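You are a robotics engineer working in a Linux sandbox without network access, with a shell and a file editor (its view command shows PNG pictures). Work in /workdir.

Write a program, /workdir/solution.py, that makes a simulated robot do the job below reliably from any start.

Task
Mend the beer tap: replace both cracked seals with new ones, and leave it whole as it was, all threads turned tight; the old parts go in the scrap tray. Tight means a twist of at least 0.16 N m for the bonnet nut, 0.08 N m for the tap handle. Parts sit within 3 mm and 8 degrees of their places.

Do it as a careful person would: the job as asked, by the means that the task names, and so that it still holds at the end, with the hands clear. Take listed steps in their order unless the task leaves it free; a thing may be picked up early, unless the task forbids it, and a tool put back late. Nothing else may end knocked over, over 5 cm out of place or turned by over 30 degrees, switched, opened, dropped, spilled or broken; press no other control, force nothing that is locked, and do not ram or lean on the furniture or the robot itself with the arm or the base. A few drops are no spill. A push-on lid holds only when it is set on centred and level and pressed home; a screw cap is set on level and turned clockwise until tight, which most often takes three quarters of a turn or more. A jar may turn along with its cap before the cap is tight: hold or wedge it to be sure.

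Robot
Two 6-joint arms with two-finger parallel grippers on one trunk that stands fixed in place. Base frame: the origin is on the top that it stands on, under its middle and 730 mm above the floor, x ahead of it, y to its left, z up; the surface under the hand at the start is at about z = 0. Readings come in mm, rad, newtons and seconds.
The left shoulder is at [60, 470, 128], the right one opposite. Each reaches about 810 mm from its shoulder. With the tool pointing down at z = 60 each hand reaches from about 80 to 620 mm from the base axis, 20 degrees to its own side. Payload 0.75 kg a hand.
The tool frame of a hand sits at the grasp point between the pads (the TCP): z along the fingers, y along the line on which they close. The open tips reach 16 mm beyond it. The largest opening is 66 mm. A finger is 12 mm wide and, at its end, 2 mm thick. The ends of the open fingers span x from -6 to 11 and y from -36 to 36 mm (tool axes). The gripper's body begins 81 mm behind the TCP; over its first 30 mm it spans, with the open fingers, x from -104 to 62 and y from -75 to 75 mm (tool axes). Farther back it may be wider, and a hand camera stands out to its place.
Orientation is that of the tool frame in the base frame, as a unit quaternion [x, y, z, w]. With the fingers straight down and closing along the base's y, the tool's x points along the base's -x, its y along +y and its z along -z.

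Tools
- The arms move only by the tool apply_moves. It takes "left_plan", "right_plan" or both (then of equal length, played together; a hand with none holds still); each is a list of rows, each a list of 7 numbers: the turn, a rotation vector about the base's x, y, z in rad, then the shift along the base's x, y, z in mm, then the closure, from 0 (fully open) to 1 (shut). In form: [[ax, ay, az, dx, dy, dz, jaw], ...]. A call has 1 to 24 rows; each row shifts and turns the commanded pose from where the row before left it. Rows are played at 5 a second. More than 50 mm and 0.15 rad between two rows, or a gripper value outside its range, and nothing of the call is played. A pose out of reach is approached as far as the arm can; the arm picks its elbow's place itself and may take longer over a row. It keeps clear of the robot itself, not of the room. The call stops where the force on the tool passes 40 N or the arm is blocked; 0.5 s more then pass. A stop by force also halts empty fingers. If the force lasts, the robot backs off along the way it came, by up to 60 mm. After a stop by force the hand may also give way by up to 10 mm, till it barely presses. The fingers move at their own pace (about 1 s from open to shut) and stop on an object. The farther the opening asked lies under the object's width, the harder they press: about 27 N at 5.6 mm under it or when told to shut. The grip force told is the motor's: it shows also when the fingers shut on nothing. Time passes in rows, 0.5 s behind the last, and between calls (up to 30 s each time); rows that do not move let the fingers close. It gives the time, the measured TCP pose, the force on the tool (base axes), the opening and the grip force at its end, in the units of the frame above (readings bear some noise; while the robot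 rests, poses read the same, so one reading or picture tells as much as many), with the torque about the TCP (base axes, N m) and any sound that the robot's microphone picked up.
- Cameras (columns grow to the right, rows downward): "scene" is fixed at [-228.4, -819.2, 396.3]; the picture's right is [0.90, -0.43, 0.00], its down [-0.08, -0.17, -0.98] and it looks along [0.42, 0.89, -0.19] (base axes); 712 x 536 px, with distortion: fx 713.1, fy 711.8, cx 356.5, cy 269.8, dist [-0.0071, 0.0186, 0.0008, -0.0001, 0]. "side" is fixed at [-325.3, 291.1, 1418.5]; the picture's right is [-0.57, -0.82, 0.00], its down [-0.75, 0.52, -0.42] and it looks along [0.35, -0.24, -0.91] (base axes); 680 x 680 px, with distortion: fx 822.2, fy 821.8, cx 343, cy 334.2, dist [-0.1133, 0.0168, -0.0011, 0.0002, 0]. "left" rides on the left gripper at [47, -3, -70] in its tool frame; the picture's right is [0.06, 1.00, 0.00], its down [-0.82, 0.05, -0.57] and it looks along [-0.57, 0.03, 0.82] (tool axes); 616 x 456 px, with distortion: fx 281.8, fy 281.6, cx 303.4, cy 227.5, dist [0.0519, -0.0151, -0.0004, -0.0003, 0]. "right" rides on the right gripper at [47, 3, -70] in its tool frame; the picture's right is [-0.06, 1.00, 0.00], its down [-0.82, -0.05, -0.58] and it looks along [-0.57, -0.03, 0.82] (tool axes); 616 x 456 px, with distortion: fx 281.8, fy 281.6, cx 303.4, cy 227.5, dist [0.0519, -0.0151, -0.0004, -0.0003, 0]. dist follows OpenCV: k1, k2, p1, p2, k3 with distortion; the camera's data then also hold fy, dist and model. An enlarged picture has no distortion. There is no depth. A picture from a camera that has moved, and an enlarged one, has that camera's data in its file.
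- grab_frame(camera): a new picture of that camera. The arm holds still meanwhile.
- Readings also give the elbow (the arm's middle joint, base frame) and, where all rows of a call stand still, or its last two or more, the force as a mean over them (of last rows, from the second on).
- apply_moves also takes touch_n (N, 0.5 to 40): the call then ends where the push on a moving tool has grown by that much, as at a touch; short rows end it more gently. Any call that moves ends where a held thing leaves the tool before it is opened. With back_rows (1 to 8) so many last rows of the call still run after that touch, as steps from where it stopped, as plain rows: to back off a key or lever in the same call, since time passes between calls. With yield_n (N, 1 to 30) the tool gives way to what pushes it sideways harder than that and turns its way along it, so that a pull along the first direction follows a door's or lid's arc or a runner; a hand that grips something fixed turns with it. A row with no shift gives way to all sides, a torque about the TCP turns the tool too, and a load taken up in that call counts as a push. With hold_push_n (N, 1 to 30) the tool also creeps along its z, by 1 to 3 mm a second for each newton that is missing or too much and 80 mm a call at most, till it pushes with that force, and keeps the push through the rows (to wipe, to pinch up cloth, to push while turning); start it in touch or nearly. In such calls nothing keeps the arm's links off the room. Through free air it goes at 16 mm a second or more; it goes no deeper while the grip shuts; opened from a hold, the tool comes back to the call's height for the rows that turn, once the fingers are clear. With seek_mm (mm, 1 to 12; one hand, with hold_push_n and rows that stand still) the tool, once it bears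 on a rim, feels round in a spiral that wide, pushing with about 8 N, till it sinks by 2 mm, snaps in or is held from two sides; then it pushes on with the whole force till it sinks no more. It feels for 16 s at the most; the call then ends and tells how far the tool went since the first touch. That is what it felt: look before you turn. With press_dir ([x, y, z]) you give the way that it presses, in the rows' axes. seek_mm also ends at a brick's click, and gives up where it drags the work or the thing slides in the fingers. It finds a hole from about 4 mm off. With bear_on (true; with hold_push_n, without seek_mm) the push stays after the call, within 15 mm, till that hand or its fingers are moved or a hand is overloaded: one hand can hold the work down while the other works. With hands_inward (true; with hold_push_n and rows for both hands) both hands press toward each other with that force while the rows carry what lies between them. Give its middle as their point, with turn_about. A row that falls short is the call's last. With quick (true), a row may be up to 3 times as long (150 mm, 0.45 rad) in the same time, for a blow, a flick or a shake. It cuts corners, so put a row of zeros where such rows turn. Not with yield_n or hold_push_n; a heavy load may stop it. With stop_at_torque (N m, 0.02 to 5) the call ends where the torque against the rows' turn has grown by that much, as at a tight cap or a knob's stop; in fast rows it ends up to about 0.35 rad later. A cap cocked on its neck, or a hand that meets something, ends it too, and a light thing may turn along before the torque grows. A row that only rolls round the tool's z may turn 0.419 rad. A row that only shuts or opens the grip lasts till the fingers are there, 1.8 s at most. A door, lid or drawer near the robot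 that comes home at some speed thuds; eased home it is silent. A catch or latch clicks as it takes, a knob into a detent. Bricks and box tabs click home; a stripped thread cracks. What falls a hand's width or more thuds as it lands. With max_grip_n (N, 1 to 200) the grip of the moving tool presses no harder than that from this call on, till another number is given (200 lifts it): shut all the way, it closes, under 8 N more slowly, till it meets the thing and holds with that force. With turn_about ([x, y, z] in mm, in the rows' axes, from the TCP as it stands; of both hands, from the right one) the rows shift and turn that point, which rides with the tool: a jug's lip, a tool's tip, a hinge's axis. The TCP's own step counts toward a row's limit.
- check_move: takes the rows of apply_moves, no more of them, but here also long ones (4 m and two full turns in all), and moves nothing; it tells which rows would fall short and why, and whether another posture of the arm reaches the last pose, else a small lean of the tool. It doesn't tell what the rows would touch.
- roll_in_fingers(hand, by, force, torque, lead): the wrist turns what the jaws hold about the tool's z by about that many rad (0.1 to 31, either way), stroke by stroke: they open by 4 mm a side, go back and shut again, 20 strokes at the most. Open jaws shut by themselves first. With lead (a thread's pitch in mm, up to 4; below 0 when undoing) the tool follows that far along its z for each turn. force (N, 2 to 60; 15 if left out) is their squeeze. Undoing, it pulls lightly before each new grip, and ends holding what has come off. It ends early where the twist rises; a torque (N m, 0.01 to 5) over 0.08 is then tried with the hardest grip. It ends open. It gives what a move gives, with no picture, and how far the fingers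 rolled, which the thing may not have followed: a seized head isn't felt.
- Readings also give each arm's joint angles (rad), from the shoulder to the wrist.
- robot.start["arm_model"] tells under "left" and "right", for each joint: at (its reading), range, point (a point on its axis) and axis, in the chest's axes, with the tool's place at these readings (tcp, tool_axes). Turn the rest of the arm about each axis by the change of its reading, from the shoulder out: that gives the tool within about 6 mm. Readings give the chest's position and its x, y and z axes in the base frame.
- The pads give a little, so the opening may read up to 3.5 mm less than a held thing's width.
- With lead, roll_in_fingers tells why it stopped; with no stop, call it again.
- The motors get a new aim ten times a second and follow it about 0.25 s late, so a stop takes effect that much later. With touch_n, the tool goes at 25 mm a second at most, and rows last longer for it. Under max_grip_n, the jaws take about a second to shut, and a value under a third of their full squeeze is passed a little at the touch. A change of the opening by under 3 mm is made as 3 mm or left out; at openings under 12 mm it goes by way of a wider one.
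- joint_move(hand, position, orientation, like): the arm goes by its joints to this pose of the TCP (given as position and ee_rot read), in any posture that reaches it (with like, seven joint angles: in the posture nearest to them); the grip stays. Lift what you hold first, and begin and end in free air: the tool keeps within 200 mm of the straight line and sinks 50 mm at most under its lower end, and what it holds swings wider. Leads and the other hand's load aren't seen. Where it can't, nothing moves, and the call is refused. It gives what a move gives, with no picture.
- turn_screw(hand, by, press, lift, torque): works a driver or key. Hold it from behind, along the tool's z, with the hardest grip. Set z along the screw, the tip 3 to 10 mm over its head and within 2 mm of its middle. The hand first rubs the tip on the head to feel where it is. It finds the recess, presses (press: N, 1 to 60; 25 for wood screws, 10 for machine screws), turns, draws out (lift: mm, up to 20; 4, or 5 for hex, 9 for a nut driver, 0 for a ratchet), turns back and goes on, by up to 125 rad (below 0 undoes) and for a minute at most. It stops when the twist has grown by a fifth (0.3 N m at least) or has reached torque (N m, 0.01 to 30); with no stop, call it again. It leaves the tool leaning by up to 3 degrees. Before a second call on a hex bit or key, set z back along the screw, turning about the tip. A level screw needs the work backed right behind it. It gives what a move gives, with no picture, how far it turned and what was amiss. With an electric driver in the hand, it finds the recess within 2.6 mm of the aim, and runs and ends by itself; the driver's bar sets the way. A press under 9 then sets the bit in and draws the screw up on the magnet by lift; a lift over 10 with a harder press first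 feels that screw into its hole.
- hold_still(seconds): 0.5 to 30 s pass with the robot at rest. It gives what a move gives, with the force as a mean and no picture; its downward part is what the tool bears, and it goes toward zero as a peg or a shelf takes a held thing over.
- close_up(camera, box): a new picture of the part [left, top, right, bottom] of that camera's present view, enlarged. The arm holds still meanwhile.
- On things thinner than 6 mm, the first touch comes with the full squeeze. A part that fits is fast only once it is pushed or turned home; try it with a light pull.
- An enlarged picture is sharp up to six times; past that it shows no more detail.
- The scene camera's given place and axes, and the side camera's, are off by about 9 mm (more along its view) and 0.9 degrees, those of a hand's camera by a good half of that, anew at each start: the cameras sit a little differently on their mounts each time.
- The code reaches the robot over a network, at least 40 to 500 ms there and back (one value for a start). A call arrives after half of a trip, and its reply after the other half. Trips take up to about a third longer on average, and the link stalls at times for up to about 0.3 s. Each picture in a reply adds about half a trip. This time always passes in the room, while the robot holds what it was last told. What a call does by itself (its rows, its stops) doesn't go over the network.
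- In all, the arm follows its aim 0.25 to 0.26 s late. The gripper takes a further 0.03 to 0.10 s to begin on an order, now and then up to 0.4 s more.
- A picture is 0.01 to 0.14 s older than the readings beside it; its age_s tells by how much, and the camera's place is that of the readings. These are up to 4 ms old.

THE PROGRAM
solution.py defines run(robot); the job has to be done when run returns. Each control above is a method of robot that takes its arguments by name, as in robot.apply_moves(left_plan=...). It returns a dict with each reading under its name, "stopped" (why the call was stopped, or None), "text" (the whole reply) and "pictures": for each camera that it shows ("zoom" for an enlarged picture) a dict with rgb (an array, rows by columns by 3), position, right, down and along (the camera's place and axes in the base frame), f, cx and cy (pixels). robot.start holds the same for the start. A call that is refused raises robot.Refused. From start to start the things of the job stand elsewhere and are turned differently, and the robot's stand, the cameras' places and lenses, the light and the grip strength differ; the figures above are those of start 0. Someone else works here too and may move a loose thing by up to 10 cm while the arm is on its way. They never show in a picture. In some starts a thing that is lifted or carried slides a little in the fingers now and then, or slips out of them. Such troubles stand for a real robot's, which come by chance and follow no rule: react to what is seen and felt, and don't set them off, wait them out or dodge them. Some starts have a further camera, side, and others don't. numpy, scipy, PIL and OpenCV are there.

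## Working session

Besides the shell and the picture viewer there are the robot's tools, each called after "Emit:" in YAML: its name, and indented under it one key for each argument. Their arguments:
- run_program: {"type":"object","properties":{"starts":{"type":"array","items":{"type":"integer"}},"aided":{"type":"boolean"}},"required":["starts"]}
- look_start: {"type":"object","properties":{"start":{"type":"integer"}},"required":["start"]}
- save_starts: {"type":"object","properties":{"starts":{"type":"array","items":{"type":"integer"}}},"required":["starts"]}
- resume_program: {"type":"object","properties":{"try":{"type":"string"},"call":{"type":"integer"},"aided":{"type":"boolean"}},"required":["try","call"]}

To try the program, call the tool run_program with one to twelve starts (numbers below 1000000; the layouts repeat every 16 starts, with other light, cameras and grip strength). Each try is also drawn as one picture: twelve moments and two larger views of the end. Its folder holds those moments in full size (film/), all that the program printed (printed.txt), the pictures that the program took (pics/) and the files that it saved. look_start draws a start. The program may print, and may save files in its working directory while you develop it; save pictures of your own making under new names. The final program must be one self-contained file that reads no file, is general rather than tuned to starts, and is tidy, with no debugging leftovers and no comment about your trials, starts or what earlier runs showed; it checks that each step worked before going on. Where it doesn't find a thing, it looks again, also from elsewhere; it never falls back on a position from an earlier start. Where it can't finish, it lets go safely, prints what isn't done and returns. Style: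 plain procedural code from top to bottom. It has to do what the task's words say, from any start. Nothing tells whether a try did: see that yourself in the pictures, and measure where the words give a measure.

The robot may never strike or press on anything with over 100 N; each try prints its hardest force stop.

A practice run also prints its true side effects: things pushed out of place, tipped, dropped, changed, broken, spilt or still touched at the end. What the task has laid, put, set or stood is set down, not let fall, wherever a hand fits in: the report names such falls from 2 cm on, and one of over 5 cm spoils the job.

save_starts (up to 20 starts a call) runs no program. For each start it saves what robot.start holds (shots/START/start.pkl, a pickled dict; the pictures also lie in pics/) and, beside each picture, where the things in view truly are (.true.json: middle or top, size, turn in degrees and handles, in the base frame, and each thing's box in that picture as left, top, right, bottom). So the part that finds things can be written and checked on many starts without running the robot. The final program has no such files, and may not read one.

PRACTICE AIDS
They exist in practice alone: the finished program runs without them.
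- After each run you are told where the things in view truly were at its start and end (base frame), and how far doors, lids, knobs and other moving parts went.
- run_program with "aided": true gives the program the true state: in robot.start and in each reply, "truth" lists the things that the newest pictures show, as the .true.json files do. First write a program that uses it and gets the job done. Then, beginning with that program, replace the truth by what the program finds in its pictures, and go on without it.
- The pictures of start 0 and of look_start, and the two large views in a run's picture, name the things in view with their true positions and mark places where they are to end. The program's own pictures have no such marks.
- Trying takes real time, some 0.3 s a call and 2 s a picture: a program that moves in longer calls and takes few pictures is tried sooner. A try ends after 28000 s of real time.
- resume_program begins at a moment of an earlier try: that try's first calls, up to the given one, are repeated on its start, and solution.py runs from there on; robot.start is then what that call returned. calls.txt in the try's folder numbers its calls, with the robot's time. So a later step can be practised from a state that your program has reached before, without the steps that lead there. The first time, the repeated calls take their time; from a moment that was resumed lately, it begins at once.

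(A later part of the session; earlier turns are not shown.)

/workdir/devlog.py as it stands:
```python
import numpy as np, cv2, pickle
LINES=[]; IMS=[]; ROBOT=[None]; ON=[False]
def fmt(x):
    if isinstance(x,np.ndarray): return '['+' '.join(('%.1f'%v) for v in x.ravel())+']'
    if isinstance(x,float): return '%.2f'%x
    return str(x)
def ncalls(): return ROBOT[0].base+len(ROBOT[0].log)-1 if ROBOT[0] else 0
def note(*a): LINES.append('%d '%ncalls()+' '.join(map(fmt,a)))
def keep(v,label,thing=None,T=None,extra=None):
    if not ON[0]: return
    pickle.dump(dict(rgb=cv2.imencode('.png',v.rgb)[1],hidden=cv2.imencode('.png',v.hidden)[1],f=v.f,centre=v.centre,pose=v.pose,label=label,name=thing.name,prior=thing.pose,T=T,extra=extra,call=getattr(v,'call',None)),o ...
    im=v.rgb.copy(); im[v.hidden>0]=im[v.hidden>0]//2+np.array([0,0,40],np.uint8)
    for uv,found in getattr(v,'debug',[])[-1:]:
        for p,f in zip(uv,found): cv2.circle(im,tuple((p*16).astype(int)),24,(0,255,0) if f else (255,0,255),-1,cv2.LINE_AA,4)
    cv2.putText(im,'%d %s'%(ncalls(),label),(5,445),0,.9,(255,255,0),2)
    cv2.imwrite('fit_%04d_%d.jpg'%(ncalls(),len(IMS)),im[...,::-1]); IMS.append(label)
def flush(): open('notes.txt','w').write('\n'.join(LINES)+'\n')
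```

View /workdir/tmp/m.png

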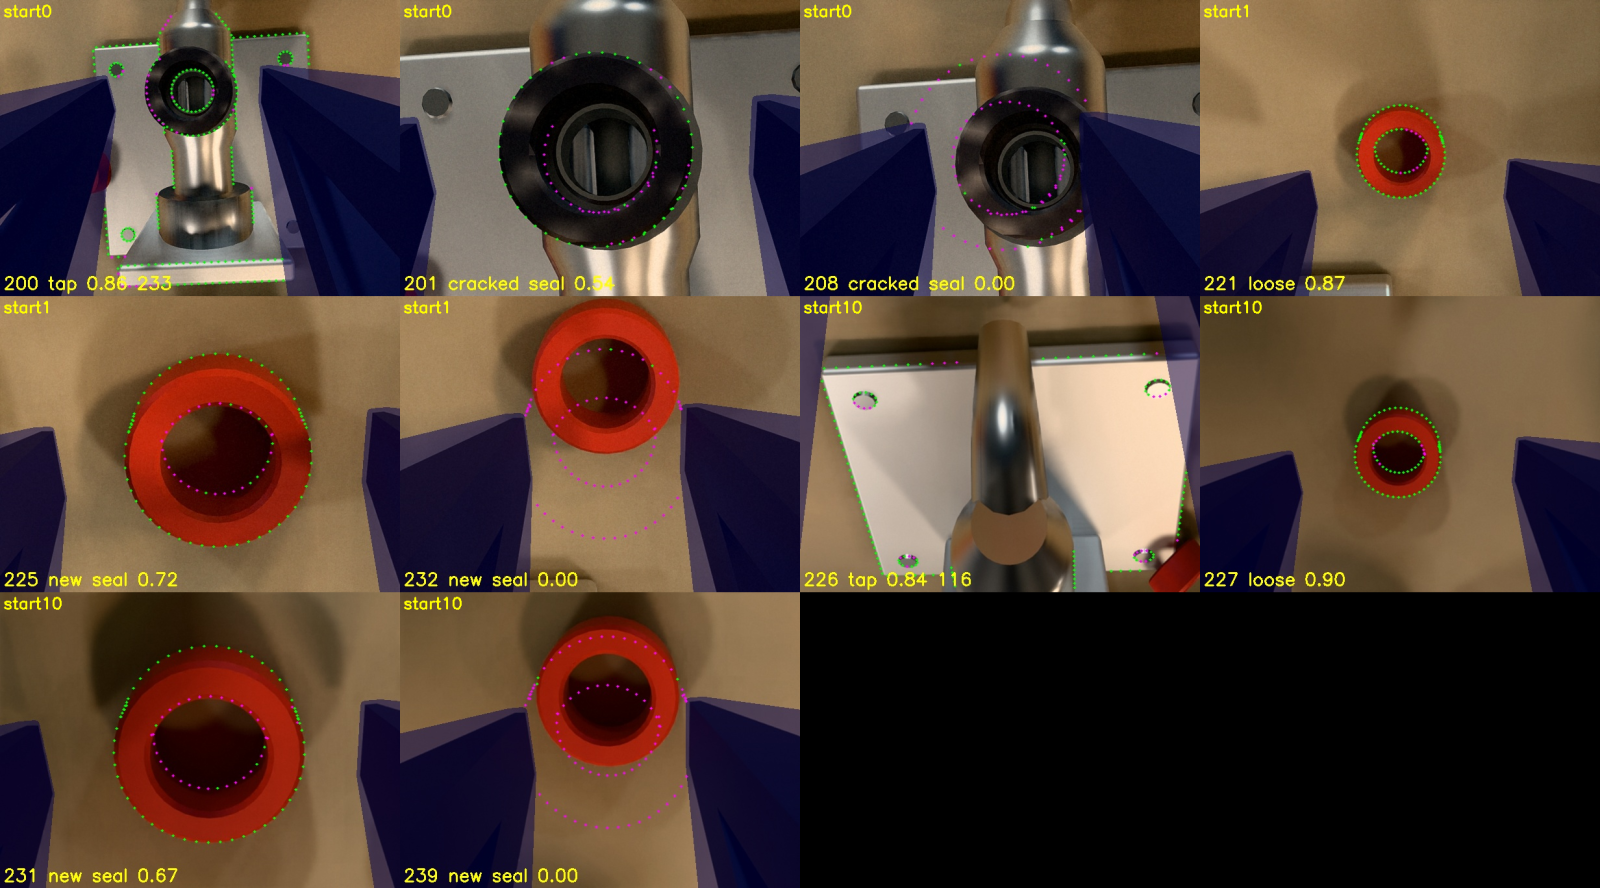

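```bash
cd /workdir; wc -l src/*.py; cat src/a_geom.py src/b_things.py
```

```text
   85 src/a_geom.py
  176 src/b_things.py
  111 src/c_edges.py
  144 src/d_arm.py
  329 src/e_see.py
  142 src/f_plan.py
  343 src/g_job.py
 1330 total
"""Mend the beer tap: strip it, scrap both cracked seals, fit the new ones and screw it together again.

Everything is located with the hand cameras by fitting edge models to their pictures. The tap is fixed,
so each sight of it also tells how far a hand truly is from where its motors read it.
Lengths are in mm, angles in rad; poses are 4 x 4 matrices.
"""
from itertools import product
from types import SimpleNamespace

import cv2
import numpy as np
from scipy.spatial.transform import Rotation
from devlog import note, keep  # DEV


class Trouble(Exception):
    """A step could not be done."""


# ---------------------------------------------------------------- geometry
X, Y, Z = np.eye(3)


def rot(v):
    return Rotation.from_rotvec(v).as_matrix()


def rotvec(R):
    return Rotation.from_matrix(R).as_rotvec()


def frame(p=(0, 0, 0), R=np.eye(3)):
    T = np.eye(4)
    T[:3, :3], T[:3, 3] = R, p
    return T


def inv(T):
    return frame(-T[:3, :3].T @ T[:3, 3], T[:3, :3].T)


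def carry(T, points):
    return np.asarray(points, float) @ T[:3, :3].T + T[:3, 3]


def norm(v):
    return np.linalg.norm(v, axis=-1)


def unit(v):
    v = np.asarray(v, float)
    return v / (norm(v)[..., None] + 1e-12)


def wrap(angle):
    return (angle + np.pi) % (2 * np.pi) - np.pi


def turn_between(a, b):
    """Rotation vector of the shortest turn that takes direction a to direction b."""
    axis = np.cross(a, b)
    return unit(axis) * np.arctan2(norm(axis), np.dot(a, b))


def on_table(x, y, yaw=0.0, z=0.0):
    return frame([x, y, z], rot(yaw * Z))


def raised(T, height):
    return frame(height * Z) @ T


def tilt_of(T):
    return norm(turn_between(Z, T[:3, 2]))


def heading(T):
    return np.arctan2(T[1, 0], T[0, 0])


def tool_pose(point, yaw, lean=(0, 0, 0)):
    """The tool pointing down, turned by yaw about the vertical and then leant by a rotation vector."""
    return frame(point, rot(lean) @ rot(yaw * Z) @ np.diag([-1.0, 1, -1]))


# ---------------------------------------------------------------- the things and their edges
ANY, GREY, SHINY, DARK, RED = range(5)
NO = None
NECK_TOP = 88.5


def line(a, b, out, kind, n):
    """Edge samples as rows: point, tangent, direction away from the thing, kind."""
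    a, b = np.array(a, float), np.array(b, float)
    t = (np.arange(n)[:, None] + 0.5) / n
    return np.hstack([a + t * (b - a), np.tile([*unit(b - a), *out, kind], (n, 1))])


def circle(centre, radius, kind, n, sign=1):
    a = (np.arange(n) + 0.5) * 2 * np.pi / n
    radial = np.column_stack([np.cos(a), np.sin(a), 0 * a])
    return np.column_stack([centre + radius * radial, np.cross(Z, radial), sign * radial, np.full(n, kind)])


def rectangle(x0, x1, y, z, kind, step):
    nx, ny = int((x1 - x0) / step) + 2, int(2 * y / step) + 2
    return np.vstack([line((x0, -y, z), (x1, -y, z), -Y, kind, nx), line((x0, y, z), (x1, y, z), Y, kind, nx),
                      line((x0, -y, z), (x0, y, z), -X, kind, ny), line((x1, -y, z), (x1, y, z), X, kind, ny)])


def carry_edges(T, edges):
    return np.hstack([carry(T, edges[:, :3]), edges[:, 3:6] @ T[:3, :3].T, edges[:, 6:9] @ T[:3, :3].T, edges[:, 9:]])


def lathe_edges(profile, eye):
    """Rims and outlines of a turned shape. Profile rows, outside up and inside down: radius, height, kind of rim, kind of outline."""
    rows = [np.zeros((0, 10))]
    top = max(range(len(profile)), key=lambda i: profile[i][1])
    for i, (r, z, rim, outline) in enumerate(profile):
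        if rim is not None:
            rows.append(circle(z * Z, r, rim, int(16 + 2.5 * r), 1 if i <= top else -1))
        if outline is not None:
            r2, z2 = profile[i + 1][:2]
            spread = np.arccos(np.clip((r + (r2 - r) / (z2 - z) * (eye[2] - z)) / norm(eye[:2]), -1, 1))
            for a in np.arctan2(eye[1], eye[0]) + np.array([-spread, spread]) if spread else ():
                radial = np.array([np.cos(a), np.sin(a), 0])
                rows.append(line(r * radial + z * Z, r2 * radial + z2 * Z, radial, outline, int(1 + abs(z2 - z) / 2)))
    return np.vstack(rows)


def in_lathe(profile, points):
    r, z = norm(points[..., :2]), points[..., 2]
    inside = np.zeros(r.shape, bool)
    for a, b in zip(profile, profile[1:] + profile[:1]):
        if a[1] != b[1]:
            inside ^= ((a[1] > z) != (b[1] > z)) & (r < a[0] + (z - a[1]) * (b[0] - a[0]) / (b[1] - a[1]))
    return inside


def box_distance(box, points):
    beyond = np.maximum(box[0] - points, points - box[1])
    return norm(np.maximum(beyond, 0)) + np.minimum(beyond.max(-1), 0)


def corners(box):
    return np.array([[x, y, z] for x in box[:, 0] for y in box[:, 1] for z in box[:, 2]])


class Thing(SimpleNamespace):
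    """A record that equals only itself."""
    __eq__, __ne__ = object.__eq__, object.__ne__


def make(name, pose, lathes=(), blocks=(), lines=np.zeros((0, 10)), **facts):
    """A thing of turned shapes (profile, pose), blocks (lowest and highest corner) and further edges."""
    blocks = [np.array(block, float) for block in blocks]
    bounds = list(blocks)
    for profile, T in lathes:
        r, z = np.array([row[:2] for row in profile]).T
        ends = carry(T, corners(np.array([[-r.max(), -r.max(), z.min()], [r.max(), r.max(), z.max()]])))
        bounds.append(np.array([ends.min(0), ends.max(0)]))
    return Thing(name=name, pose=pose, lathes=lathes, blocks=blocks, lines=lines, bounds=bounds, squash=1.0, **facts)


def make_tap(pose):
    """Plate, bracket and body. Its frame: on the table under the neck, x toward the bracket."""
    body = [(0, -55, NO, NO), (19.75, -55, NO, NO), (19.75, -53, NO, ANY), (19.75, -37, NO, NO), (12.4, -37, NO, ANY), (12.4, -20, NO, NO),
            (14.9, -14, NO, ANY), (14.9, 25.8, NO, ANY), (8.9, 34, NO, NO), (0, 34, NO, NO)]
    neck = [(0, 55, NO, NO), (13.5, 55, NO, NO), (13.5, 70, NO, ANY), (13.5, NECK_TOP, ANY, NO), (7.2, NECK_TOP, NO, NO), (7.2, 92.5, NO, NO),
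            (6.2, 92.5, ANY, NO), (6.2, 70, NO, NO), (0, 70, NO, NO)]
    screws = [circle(np.array([x, y, 7.7]), 3.8, ANY, 12) for x in (-22, 71.8) for y in (-46.9, 46.9)]
    return make("tap", pose, [(body, frame(54 * Z, rot(-np.pi / 2 * Y))), (neck, frame())],
                [[(-35, -59, 0), (85, 59, 5.5)], [(56.4, -28.6, 0), (62.6, 28.6, 82.8)], [(-66, -9, 15), (-38, 9, 64)]],
                np.vstack([rectangle(-35.5, 85.2, 59.8, 6.2, GREY, 4), rectangle(55.9, 63.1, 29.1, 83.3, ANY, 2.5), *screws]))


def make_part(name, pose, profile, **facts):
    """A turned part, its frame at the middle of the face it rests on. On the tap that face is seat mm above the table.

    It is gripped hold mm above that face, where it is width wide, by the point pad of the tool, with a force of squeeze;
    soft parts have none and are gripped by closing to just under their width.
    """
    return make(name, pose, [(profile, frame())], **facts)


def make_handle(pose):
    dome = [(7.6 + 6.7 * np.cos(a), 62.6 + 6.7 * np.sin(a), NO, DARK) for a in np.radians([-5, 2, 8, 14, *range(18, 56, 2), 64, 74])]
    profile = [(0, 0, NO, NO), (10.45, 0, ANY, ANY), (10.45, 11.4, ANY, NO), (9.83, 11.41, NO, DARK), *dome, (7.6, 69.3, NO, NO), (0, 69.3, NO, NO)]
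    return make_part("tap handle", pose, profile, seat=140.7, hold=57, pad=(0, 0, 0), width=27.5, squeeze=30, pitch=1.25, thread=5.5, tight=0.08)


def make_nut(pose):
    profile = [(18.88, 0, ANY, ANY), (18.88, 34.4, ANY, NO), (13.84, 39.4, ANY, NO), (5.62, 39.4, ANY, NO), (5.62, 0, NO, NO)]
    return make_part("bonnet nut", pose, profile, seat=84.1, hold=26, pad=(0, 0, 0), width=37.8, squeeze=30, pitch=1.5, thread=4.6, tight=0.16)


def make_lever(pose):
    profile = [(0, -27, NO, NO), (2.4, -27, NO, NO), (2.4, 0, NO, NO), (9.9, 0, SHINY, NO), (11.5, 2.7, SHINY, SHINY), (11.5, 7.3, SHINY, NO),
               (9.9, 10, ANY, NO), (7, 10, NO, NO), (7, 14, NO, NO), (4, 18.3, NO, ANY), (4, 48.8, NO, NO), (2.9, 50, ANY, NO), (0, 50, NO, NO)]
    return make_part("lever", pose, profile, seat=NECK_TOP + 10, hold=40, pad=(1.5, 0, 0), width=8, squeeze=20)


def make_seal(name, pose, kind):
    profile = [(12.5, 0.6, kind, kind), (12.5, 9.4, kind, NO), (11.8, 10, NO, NO), (8.8, 10, NO, NO), (8.0, 9.4, kind, NO), (8.0, 0.6, kind, NO)]
    return make_part(name, pose, profile, seat=None, hold=5, pad=(2.9, 0, 15), width=25, squeeze=None)


def make_tray(pose):
    walls = [[(-65, -50, 0), (-62, 50, 25)], [(62, -50, 0), (65, 50, 25)], [(-65, -50, 0), (65, -47, 25)], [(-65, 47, 0), (65, 50, 25)]]
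    return make("scrap tray", pose, blocks=[[(-65, -50, 0), (65, 50, 0.5)]] + walls)


def make_block(pose):
    return make("spares block", pose, blocks=[[(-60, -33, 0), (60, 33, 15)], [(-38, -8, 0), (38, 8, 28)]])


def make_leaflet(pose):
    """Its frame: at the middle of its lower edge, x into its face, z up along the face."""
    return make("leaflet", pose, blocks=[[(0, -212, 0), (120, 212, 330)]])


def make_robot():
    """The camera mast and the feet of the arms."""
    return make("robot", frame(), blocks=[[(-45, -45, 0), (45, 45, 50)], [(-36, -36, 0), (36, 36, 110)], [(-150, -25, 0), (15, 25, 500)],
                                          [(-140, 370, 0), (160, 570, 130)], [(-140, -570, 0), (160, -370, 130)]])


def make_gripper(pose):
    return make("gripper", pose, blocks=[[(-31, -56, -80), (31, 56, 16)], [(-112, -78, -260), (72, 78, -70)]])


def finger_edges(gap):
    """The edges of both fingers that a hand's own camera sees, in the tool frame."""
    edges = []
    for side in (-1, 1):
        near, far, outer, heel, far_heel = (np.array([[7.4, -0.07, 16.05], [-1.96, -0.04, 15.8], [7.86, 1.66, 16], [13.8, 14.9, -14],
                                                      [-12.82, 2.96, -14]]) + Y * gap / 2) * [1, side, 1]
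        edges += [line(near + 0.1 * (far - near), far + 0.1 * (near - far), Z, DARK, 16), line(outer + 0.04 * (heel - outer), heel, X, DARK, 30),
                  line(far + 0.04 * (far_heel - far), far_heel, -side * Y, DARK, 30)]
    return np.vstack(edges)


def finger_points(gap, side):
    """Points on one finger's surface, from its tip to near its root, in the tool frame."""
    sections = np.array([[16, -2, 8, 0, 2], [-14, -13.5, 14, 0, 15], [-45, -31, 29, 0, 23], [-62, -28, 26, 0, 23]])
    points = []
    for z in (16, 10, 3, -5, -14, -24, -34, -45, -62):
        x0, x1, y0, y1 = (np.interp(-z, -sections[:, 0], column) for column in sections.T[1:])
        points += [(x, side * (gap / 2 + y), z) for x in (x0, (x0 + x1) / 2, x1) for y in (y0, y1)]
    return np.array(points)


def gripper_points(gap):
    """Points on the fingers, the rail, both cameras and the wrist, in the tool frame."""
    def lattice(xs, ys, zs):
        return np.array([(x, y, z) for x in xs for y in ys for z in zs], float)
    return np.vstack([finger_points(gap, 1), finger_points(gap, -1),
                      lattice((-33, 0, 33), (-78, -52, -26, 26, 52, 78), (-80, -112)), lattice((45, 72), (-12, 12), (-70, -96)),
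                      lattice((-55, -84, -112), (-22, 0, 22), (-105, -150)), lattice((-40, 40), (-40, 40), (-150, -200))])
```

```bash
cd /workdir; cat src/c_edges.py src/d_arm.py
```

```text
# ---------------------------------------------------------------- fitting edges to a picture
def pixels(view, points):
    cam = carry(inv(view.pose), points)
    return view.f * cam[..., :2] / np.maximum(cam[..., 2:], 1.0) + view.centre


def in_view(view, uv, margin=4):
    h, w = view.hidden.shape
    u, v = uv[..., 0], uv[..., 1]
    return (u > margin) & (u < w - margin) & (v > margin) & (v < h - margin) & (
        view.hidden[np.clip(v, 0, h - 1).astype(int), np.clip(u, 0, w - 1).astype(int)] == 0)


def sample(image, uv):
    return cv2.remap(image, uv.astype(np.float32), None, cv2.INTER_LINEAR, borderMode=cv2.BORDER_REPLICATE)


def response(change, kind):
    """How much a change of the channels, going outward, looks like an edge of each kind."""
    return np.choose(kind.astype(int), [norm(change), change[..., 1], norm(change), change[..., 0], -change[..., 2]])


def place_edges(view, edges):
    """Pixels and outward normals of edge samples."""
    uv = pixels(view, edges[:, :3])
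    normal = unit(pixels(view, edges[:, :3] + 0.2 * edges[:, 3:6]) - uv)[:, ::-1] * [1, -1]
    outward = pixels(view, edges[:, :3] + 0.2 * edges[:, 6:9]) - uv
    return uv, normal * np.where(np.sum(normal * outward, 1) < 0, -1, 1)[:, None]


def is_inside(thing, points):
    points = carry(inv(thing.pose), points)
    return np.any([in_lathe(profile, carry(inv(T), points)) for profile, T in thing.lathes]
                  + [np.all((points > block[0]) & (points < block[1]), -1) for block in thing.blocks], 0)


def seen_edges(view, thing, others=()):
    """The edge samples of a thing, in its frame, that neither it nor one of the others hides. Shiny, dark and red edges count only as outlines."""
    eye = view.pose[:3, 3]
    edges = np.vstack([thing.lines] + [carry_edges(T, lathe_edges(profile, carry(inv(thing.pose @ T), eye))) for profile, T in thing.lathes])
    points = carry(thing.pose, edges[:, :3] + 0.3 * edges[:, 6:9])[:, None]
    steps = np.r_[1:20, 20:220:3][:, None] * unit(eye - points)
    faint = (edges[:, 9] >= SHINY) & is_inside(thing, points - steps[:, :30]).any(1)
    edges[:, 1] *= thing.squash
    return edges[~faint & ~np.any([is_inside(solid, points + steps) for solid in [thing, *others]], (0, 2))]


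def search_edges(view, uv, normal, kind, reach):
    """Offset along its normal to the likeliest edge near each sample, and that edge's strength."""
    s = np.arange(-np.ceil(2 * reach) - 2, np.ceil(2 * reach) + 3)
    profile = np.mean([sample(view.channels, (uv + side * normal[:, ::-1] * [1, -1])[:, None] + s[:, None] * normal[:, None])
                       for side in (-1.5, 0, 1.5)], 0)
    e = response(profile[:, 2:] - profile[:, :-2], kind[:, None])
    left, mid, right, s = e[:, :-2], e[:, 1:-1], e[:, 2:], s[2:-2]
    merit = np.where((mid > left) & (mid >= right), np.sqrt(np.clip(mid, 0, 0.5)), 0) * np.exp(-0.5 * (s / reach) ** 2)
    rows, best = np.arange(len(uv)), merit.argmax(1)
    left, mid, right = left[rows, best], mid[rows, best], right[rows, best]
    offset = s[best] + np.clip(0.5 * (left - right) / np.minimum(left - 2 * mid + right, -1e-6), -0.5, 0.5)
    return offset, np.where(merit.max(1) > 0, mid, 0)


def edge_scores(view, uv, normal, kind, width):
    """How well each set of edge samples (first axis) lies on edges of the picture, from 0 to 1."""
    soft = cv2.GaussianBlur(view.channels, (0, 0), 0.6 * width)
    change = sample(soft, uv + width * normal) - sample(soft, uv - width * normal)
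    return np.mean(np.clip(response(change, kind) / 0.25, -0.3, 1) * in_view(view, uv, 0), -1)


def slide_edges(view, T, edges, reach):
    """Shift the pose T across the view, by up to reach mm, to where its edges match best."""
    edges = carry_edges(T, edges)
    scale = view.f / carry(inv(view.pose), edges[:, :3])[:, 2].mean()
    uv, normal = place_edges(view, edges)
    step = max(1.5, reach * scale / 20)
    steps = np.arange(-(reach * scale // step), reach * scale // step + 1) * step
    grid = np.stack(np.meshgrid(steps, steps), -1).reshape(-1, 2)
    score = edge_scores(view, uv + grid[:, None], normal, edges[:, 9], step) * (1 - 0.1 * (norm(grid) / (reach * scale)) ** 2)
    return frame(view.pose[:3, :2] @ grid[score.argmax()] / scale) @ T


def fit_edges(view, T, edges, prior, spread, pivot, reaches=(12, 8, 5, 3, 2, 1.5)):
    """Refine the pose T till the edges lie on the picture's. Returns it, the share of the edges that were found, and their number.

    spread is how far the pose may lie from prior: turns about pivot (rad), then shifts (mm), in the thing's axes.
    """
    pivot, weight = np.asarray(pivot, float), 1 / np.asarray(spread, float) ** 2
    for reach in reaches:
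        uv, normal = place_edges(view, carry_edges(T, edges))
        seen = in_view(view, uv)
        if seen.sum() < 15:
            return prior, 0.0, 0
        points, normal = edges[seen, :3], normal[seen]
        offset, strength = search_edges(view, uv[seen], normal, edges[seen, 9], reach)
        target = uv[seen] + offset[:, None] * normal
        trust = np.clip((strength - 0.03) / 0.12, 0, 1)
        for _ in range(4):
            C = inv(view.pose) @ T
            cam = carry(C, points)
            error = np.sum((target - pixels(view, carry(T, points))) * normal, 1)
            pull = view.f / cam[:, 2:] * np.column_stack([normal, -np.sum(normal * cam[:, :2], 1) / cam[:, 2]]) @ C[:3, :3]
            J = np.hstack([np.cross(points - pivot, pull), pull])
            w = trust / (1 + (error / (0.4 * reach + 0.2)) ** 2) ** 2 / (0.5 * reach + 1.5) ** 2
            D = inv(prior) @ T
            off = np.r_[rotvec(D[:3, :3]), carry(D, pivot) - pivot]
            step = np.linalg.solve(J.T @ (w[:, None] * J) + np.diag(weight), J.T @ (w * error) - weight * off)
            T = T @ frame(pivot + step[3:] - rot(step[:3]) @ pivot, rot(step[:3]))
    found = (np.abs(error) < 1.5) & (strength > 0.06)
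    view.debug = getattr(view, "debug", []) + [(pixels(view, carry(T, points)), found)]  # DEV
    return T, found.mean(), int(found.sum())


# ---------------------------------------------------------------- arms
UPPER_ARM, FOREARM, WRIST = 305.94, 300.0, 199.7
WIDEST = 66.0
MOST_LAG = np.array([8, 8, 14, 0.03, 0.03, 0.03])


def make_hand(robot, name, side):
    """A hand's true pose is the read one, shifted and twisted. Its command runs ahead of the read one by lag."""
    lens = robot.start["pictures"][name]
    return SimpleNamespace(name=name, side=side, shoulder=np.array([60, side * 470.0, 128]), shift=np.zeros(3), twist=np.eye(3),
                           lag=np.zeros(6), jaw=0.0, held=None, grip=None, f=lens["f"], centre=np.array([lens["cx"], lens["cy"]]),
                           size=np.array(lens["rgb"].shape[1::-1]), gains=None, given_mount=None, mount=None)


def joints_for(hand, T):
    """Waist, shoulder, elbow, forearm roll, wrist pitch and wrist roll that put the tool at T."""
    w = T[:3, 3] - WRIST * T[:3, 2] - hand.shoulder
    waist = np.arctan2(w[1], w[0])
    elbow = np.arccos(np.clip((w @ w - UPPER_ARM ** 2 - FOREARM ** 2) / (2 * UPPER_ARM * FOREARM), -1, 1))
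    shoulder = np.arctan2(norm(w[:2]), w[2]) - np.arctan2(FOREARM * np.sin(elbow), UPPER_ARM + FOREARM * np.cos(elbow))
    M = (rot(waist * Z) @ rot((shoulder + elbow) * Y)).T @ T[:3, :3]
    return np.array([waist, shoulder, elbow, np.arctan2(M[1, 2], M[0, 2]), np.arccos(M[2, 2]), np.arctan2(M[2, 1], -M[2, 0])])


def pose_for(hand, q):
    upper = rot(q[0] * Z) @ rot(q[1] * Y)
    fore = upper @ rot(q[2] * Y)
    R = fore @ rot(q[3] * Z) @ rot(q[4] * Y) @ rot(q[5] * Z)
    return frame(hand.shoulder + UPPER_ARM * upper[:, 2] + FOREARM * fore[:, 2] + WRIST * R[:, 2], R)


def true_pose(hand):
    return frame(hand.read[:3, 3] + hand.shift, hand.twist @ hand.read[:3, :3])


def as_read(hand, T):
    return frame(T[:3, 3] - hand.shift, hand.twist.T @ T[:3, :3])


def in_reach(hand, T, elbow=0.3):
    q = joints_for(hand, as_read(hand, T))
    return elbow < q[2] < 2.6 and 0.5 < q[4] < 2.12 and abs(q[5]) < 2.95


def lean_and_yaw(hand, T):
    """Split a tool orientation as tool_pose builds it, with the yaw that keeps the wrist inside its range."""
    lean = turn_between(-Z, T[:3, 2])
    y = rot(-lean) @ T[:3, 1]
    middle = joints_for(hand, T)[0]
    return lean, middle + wrap(np.arctan2(-y[0], y[1]) - middle)


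def poses_between(hand, a, b, stride):
    """Poses along the straight way from a to b, the last one being b."""
    (lean_a, yaw_a), (lean_b, yaw_b) = lean_and_yaw(hand, a), lean_and_yaw(hand, b)
    turn = norm(lean_b - lean_a) + abs(yaw_b - yaw_a)
    n = int(max(norm(b[:3, 3] - a[:3, 3]) / stride, turn / 0.14)) + 1
    return [tool_pose(a[:3, 3] + t * (b[:3, 3] - a[:3, 3]), yaw_a + t * (yaw_b - yaw_a), lean_a + t * (lean_b - lean_a))
            for t in np.arange(1, n + 1) / n]


def take_readings(job, reply):
    for hand in job.hands:
        hand.read = frame(reply[hand.name + "_position"], Rotation.from_quat(reply[hand.name + "_ee_rot"]).as_matrix())
        hand.gap = reply[hand.name + "_finger_gap"]
        hand.push, hand.moment = reply[hand.name + "_wrist_force"][2], reply[hand.name + "_moment"][2]
        if reply.get("stopped"):
            hand.aim = hand.read


def play(job, hand, aims, **options):
    """Command these poses one after the other. Returns why the arm was stopped, or None."""
    for first in range(0, len(aims), 24):
        rows, last = [], hand.aim
        for aim in aims[first:first + 24]:
            rows.append([*rotvec(aim[:3, :3] @ last[:3, :3].T).tolist(), *(aim[:3, 3] - last[:3, 3]).tolist(), float(hand.jaw)])
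            last = aim
        reply = job.robot.apply_moves(**{hand.name + "_plan": rows}, **options)
        hand.aim = last
        take_readings(job, reply)
        if hand.held:
            hand.held.pose = true_pose(hand) @ inv(hand.grip)
        if reply["stopped"] or "out of reach" in reply["text"]:
            note("STOP", hand.name, reply["stopped"] or [k + v for k, v in reply.items() if "reach" in k])  # DEV
            hand.aim = hand.read
            return reply["stopped"] or "out of reach"
    return None


def aim_for(hand, T):
    return frame(T[:3, 3] - hand.shift + hand.lag[:3], rot(hand.lag[3:]) @ hand.twist.T @ T[:3, :3])


def steer(job, hand, targets, stride=40, **options):
    """Go along straight lines through true poses, and come to rest."""
    aims = [hand.aim]
    for target in targets:
        aims += poses_between(hand, aims[-1], aim_for(hand, target), stride)
    return play(job, hand, aims[1:] + aims[-1:], **options)


def settle(job, hand, target, tip=0.0, within=0.6):
    """Come down on a pose in free air, again and again, till the point that lies tip along the tool's z is right over its place.

    Friction lets the joints stick anywhere near their aim: each approach shakes them loose, and its miss corrects the next.
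    """
    outward = unit([*(target[:2, 3] - hand.shoulder[:2]), 0])
    above = raised(target, 22) @ frame(R=rot(target[:3, :3].T @ (0.02 * outward)))
    for attempt in range(12):
        steer(job, hand, [above, above, raised(target, 8), target], 7.5)
        now = true_pose(hand)
        error = np.r_[target[:3, 3] - now[:3, 3], rotvec(target[:3, :3] @ now[:3, :3].T)]
        hand.lag = np.clip(hand.lag + error - 0.5 * np.clip(error, -2, 2), -MOST_LAG, MOST_LAG)
        miss = carry(target, tip * Z) - carry(now, tip * Z)
        if max(norm(miss[:2]), abs(miss[2]) / 2.5) < within * (1 + attempt / 12):
            break
    note("   settled", attempt, miss, "lag", hand.lag[:3], "elbow", joints_for(hand, hand.read)[2], np.degrees(rotvec(target[:3, :3] @ now[:3, :3].T)))  # DEV


def open_jaws(job, hand, gap):
    if hand.held:
        hand.held.squash = 1.0
    hand.jaw, hand.held = 1 - min(gap / WIDEST, 1), None
    play(job, hand, [hand.aim] * 2, max_grip_n=200)


def shut_jaws(job, hand, part):
    hand.jaw = 1.0 if part.squeeze else 1 - (part.width - 2) / WIDEST
    for _ in range(6):
        before = hand.gap
        play(job, hand, [hand.aim] * 2, max_grip_n=part.squeeze or 200)
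        if before - hand.gap < 0.4:
            break
    part.squash = 1.0 if part.squeeze else hand.gap / part.width


def swing_to(job, hand, target):
    """A move by the joints, after which the commanded pose is known exactly."""
    aim = aim_for(hand, target)
    take_readings(job, job.robot.joint_move(hand=hand.name, position=aim[:3, 3].tolist(),
                                            orientation=Rotation.from_matrix(aim[:3, :3]).as_quat().tolist()))
    hand.aim = aim
```

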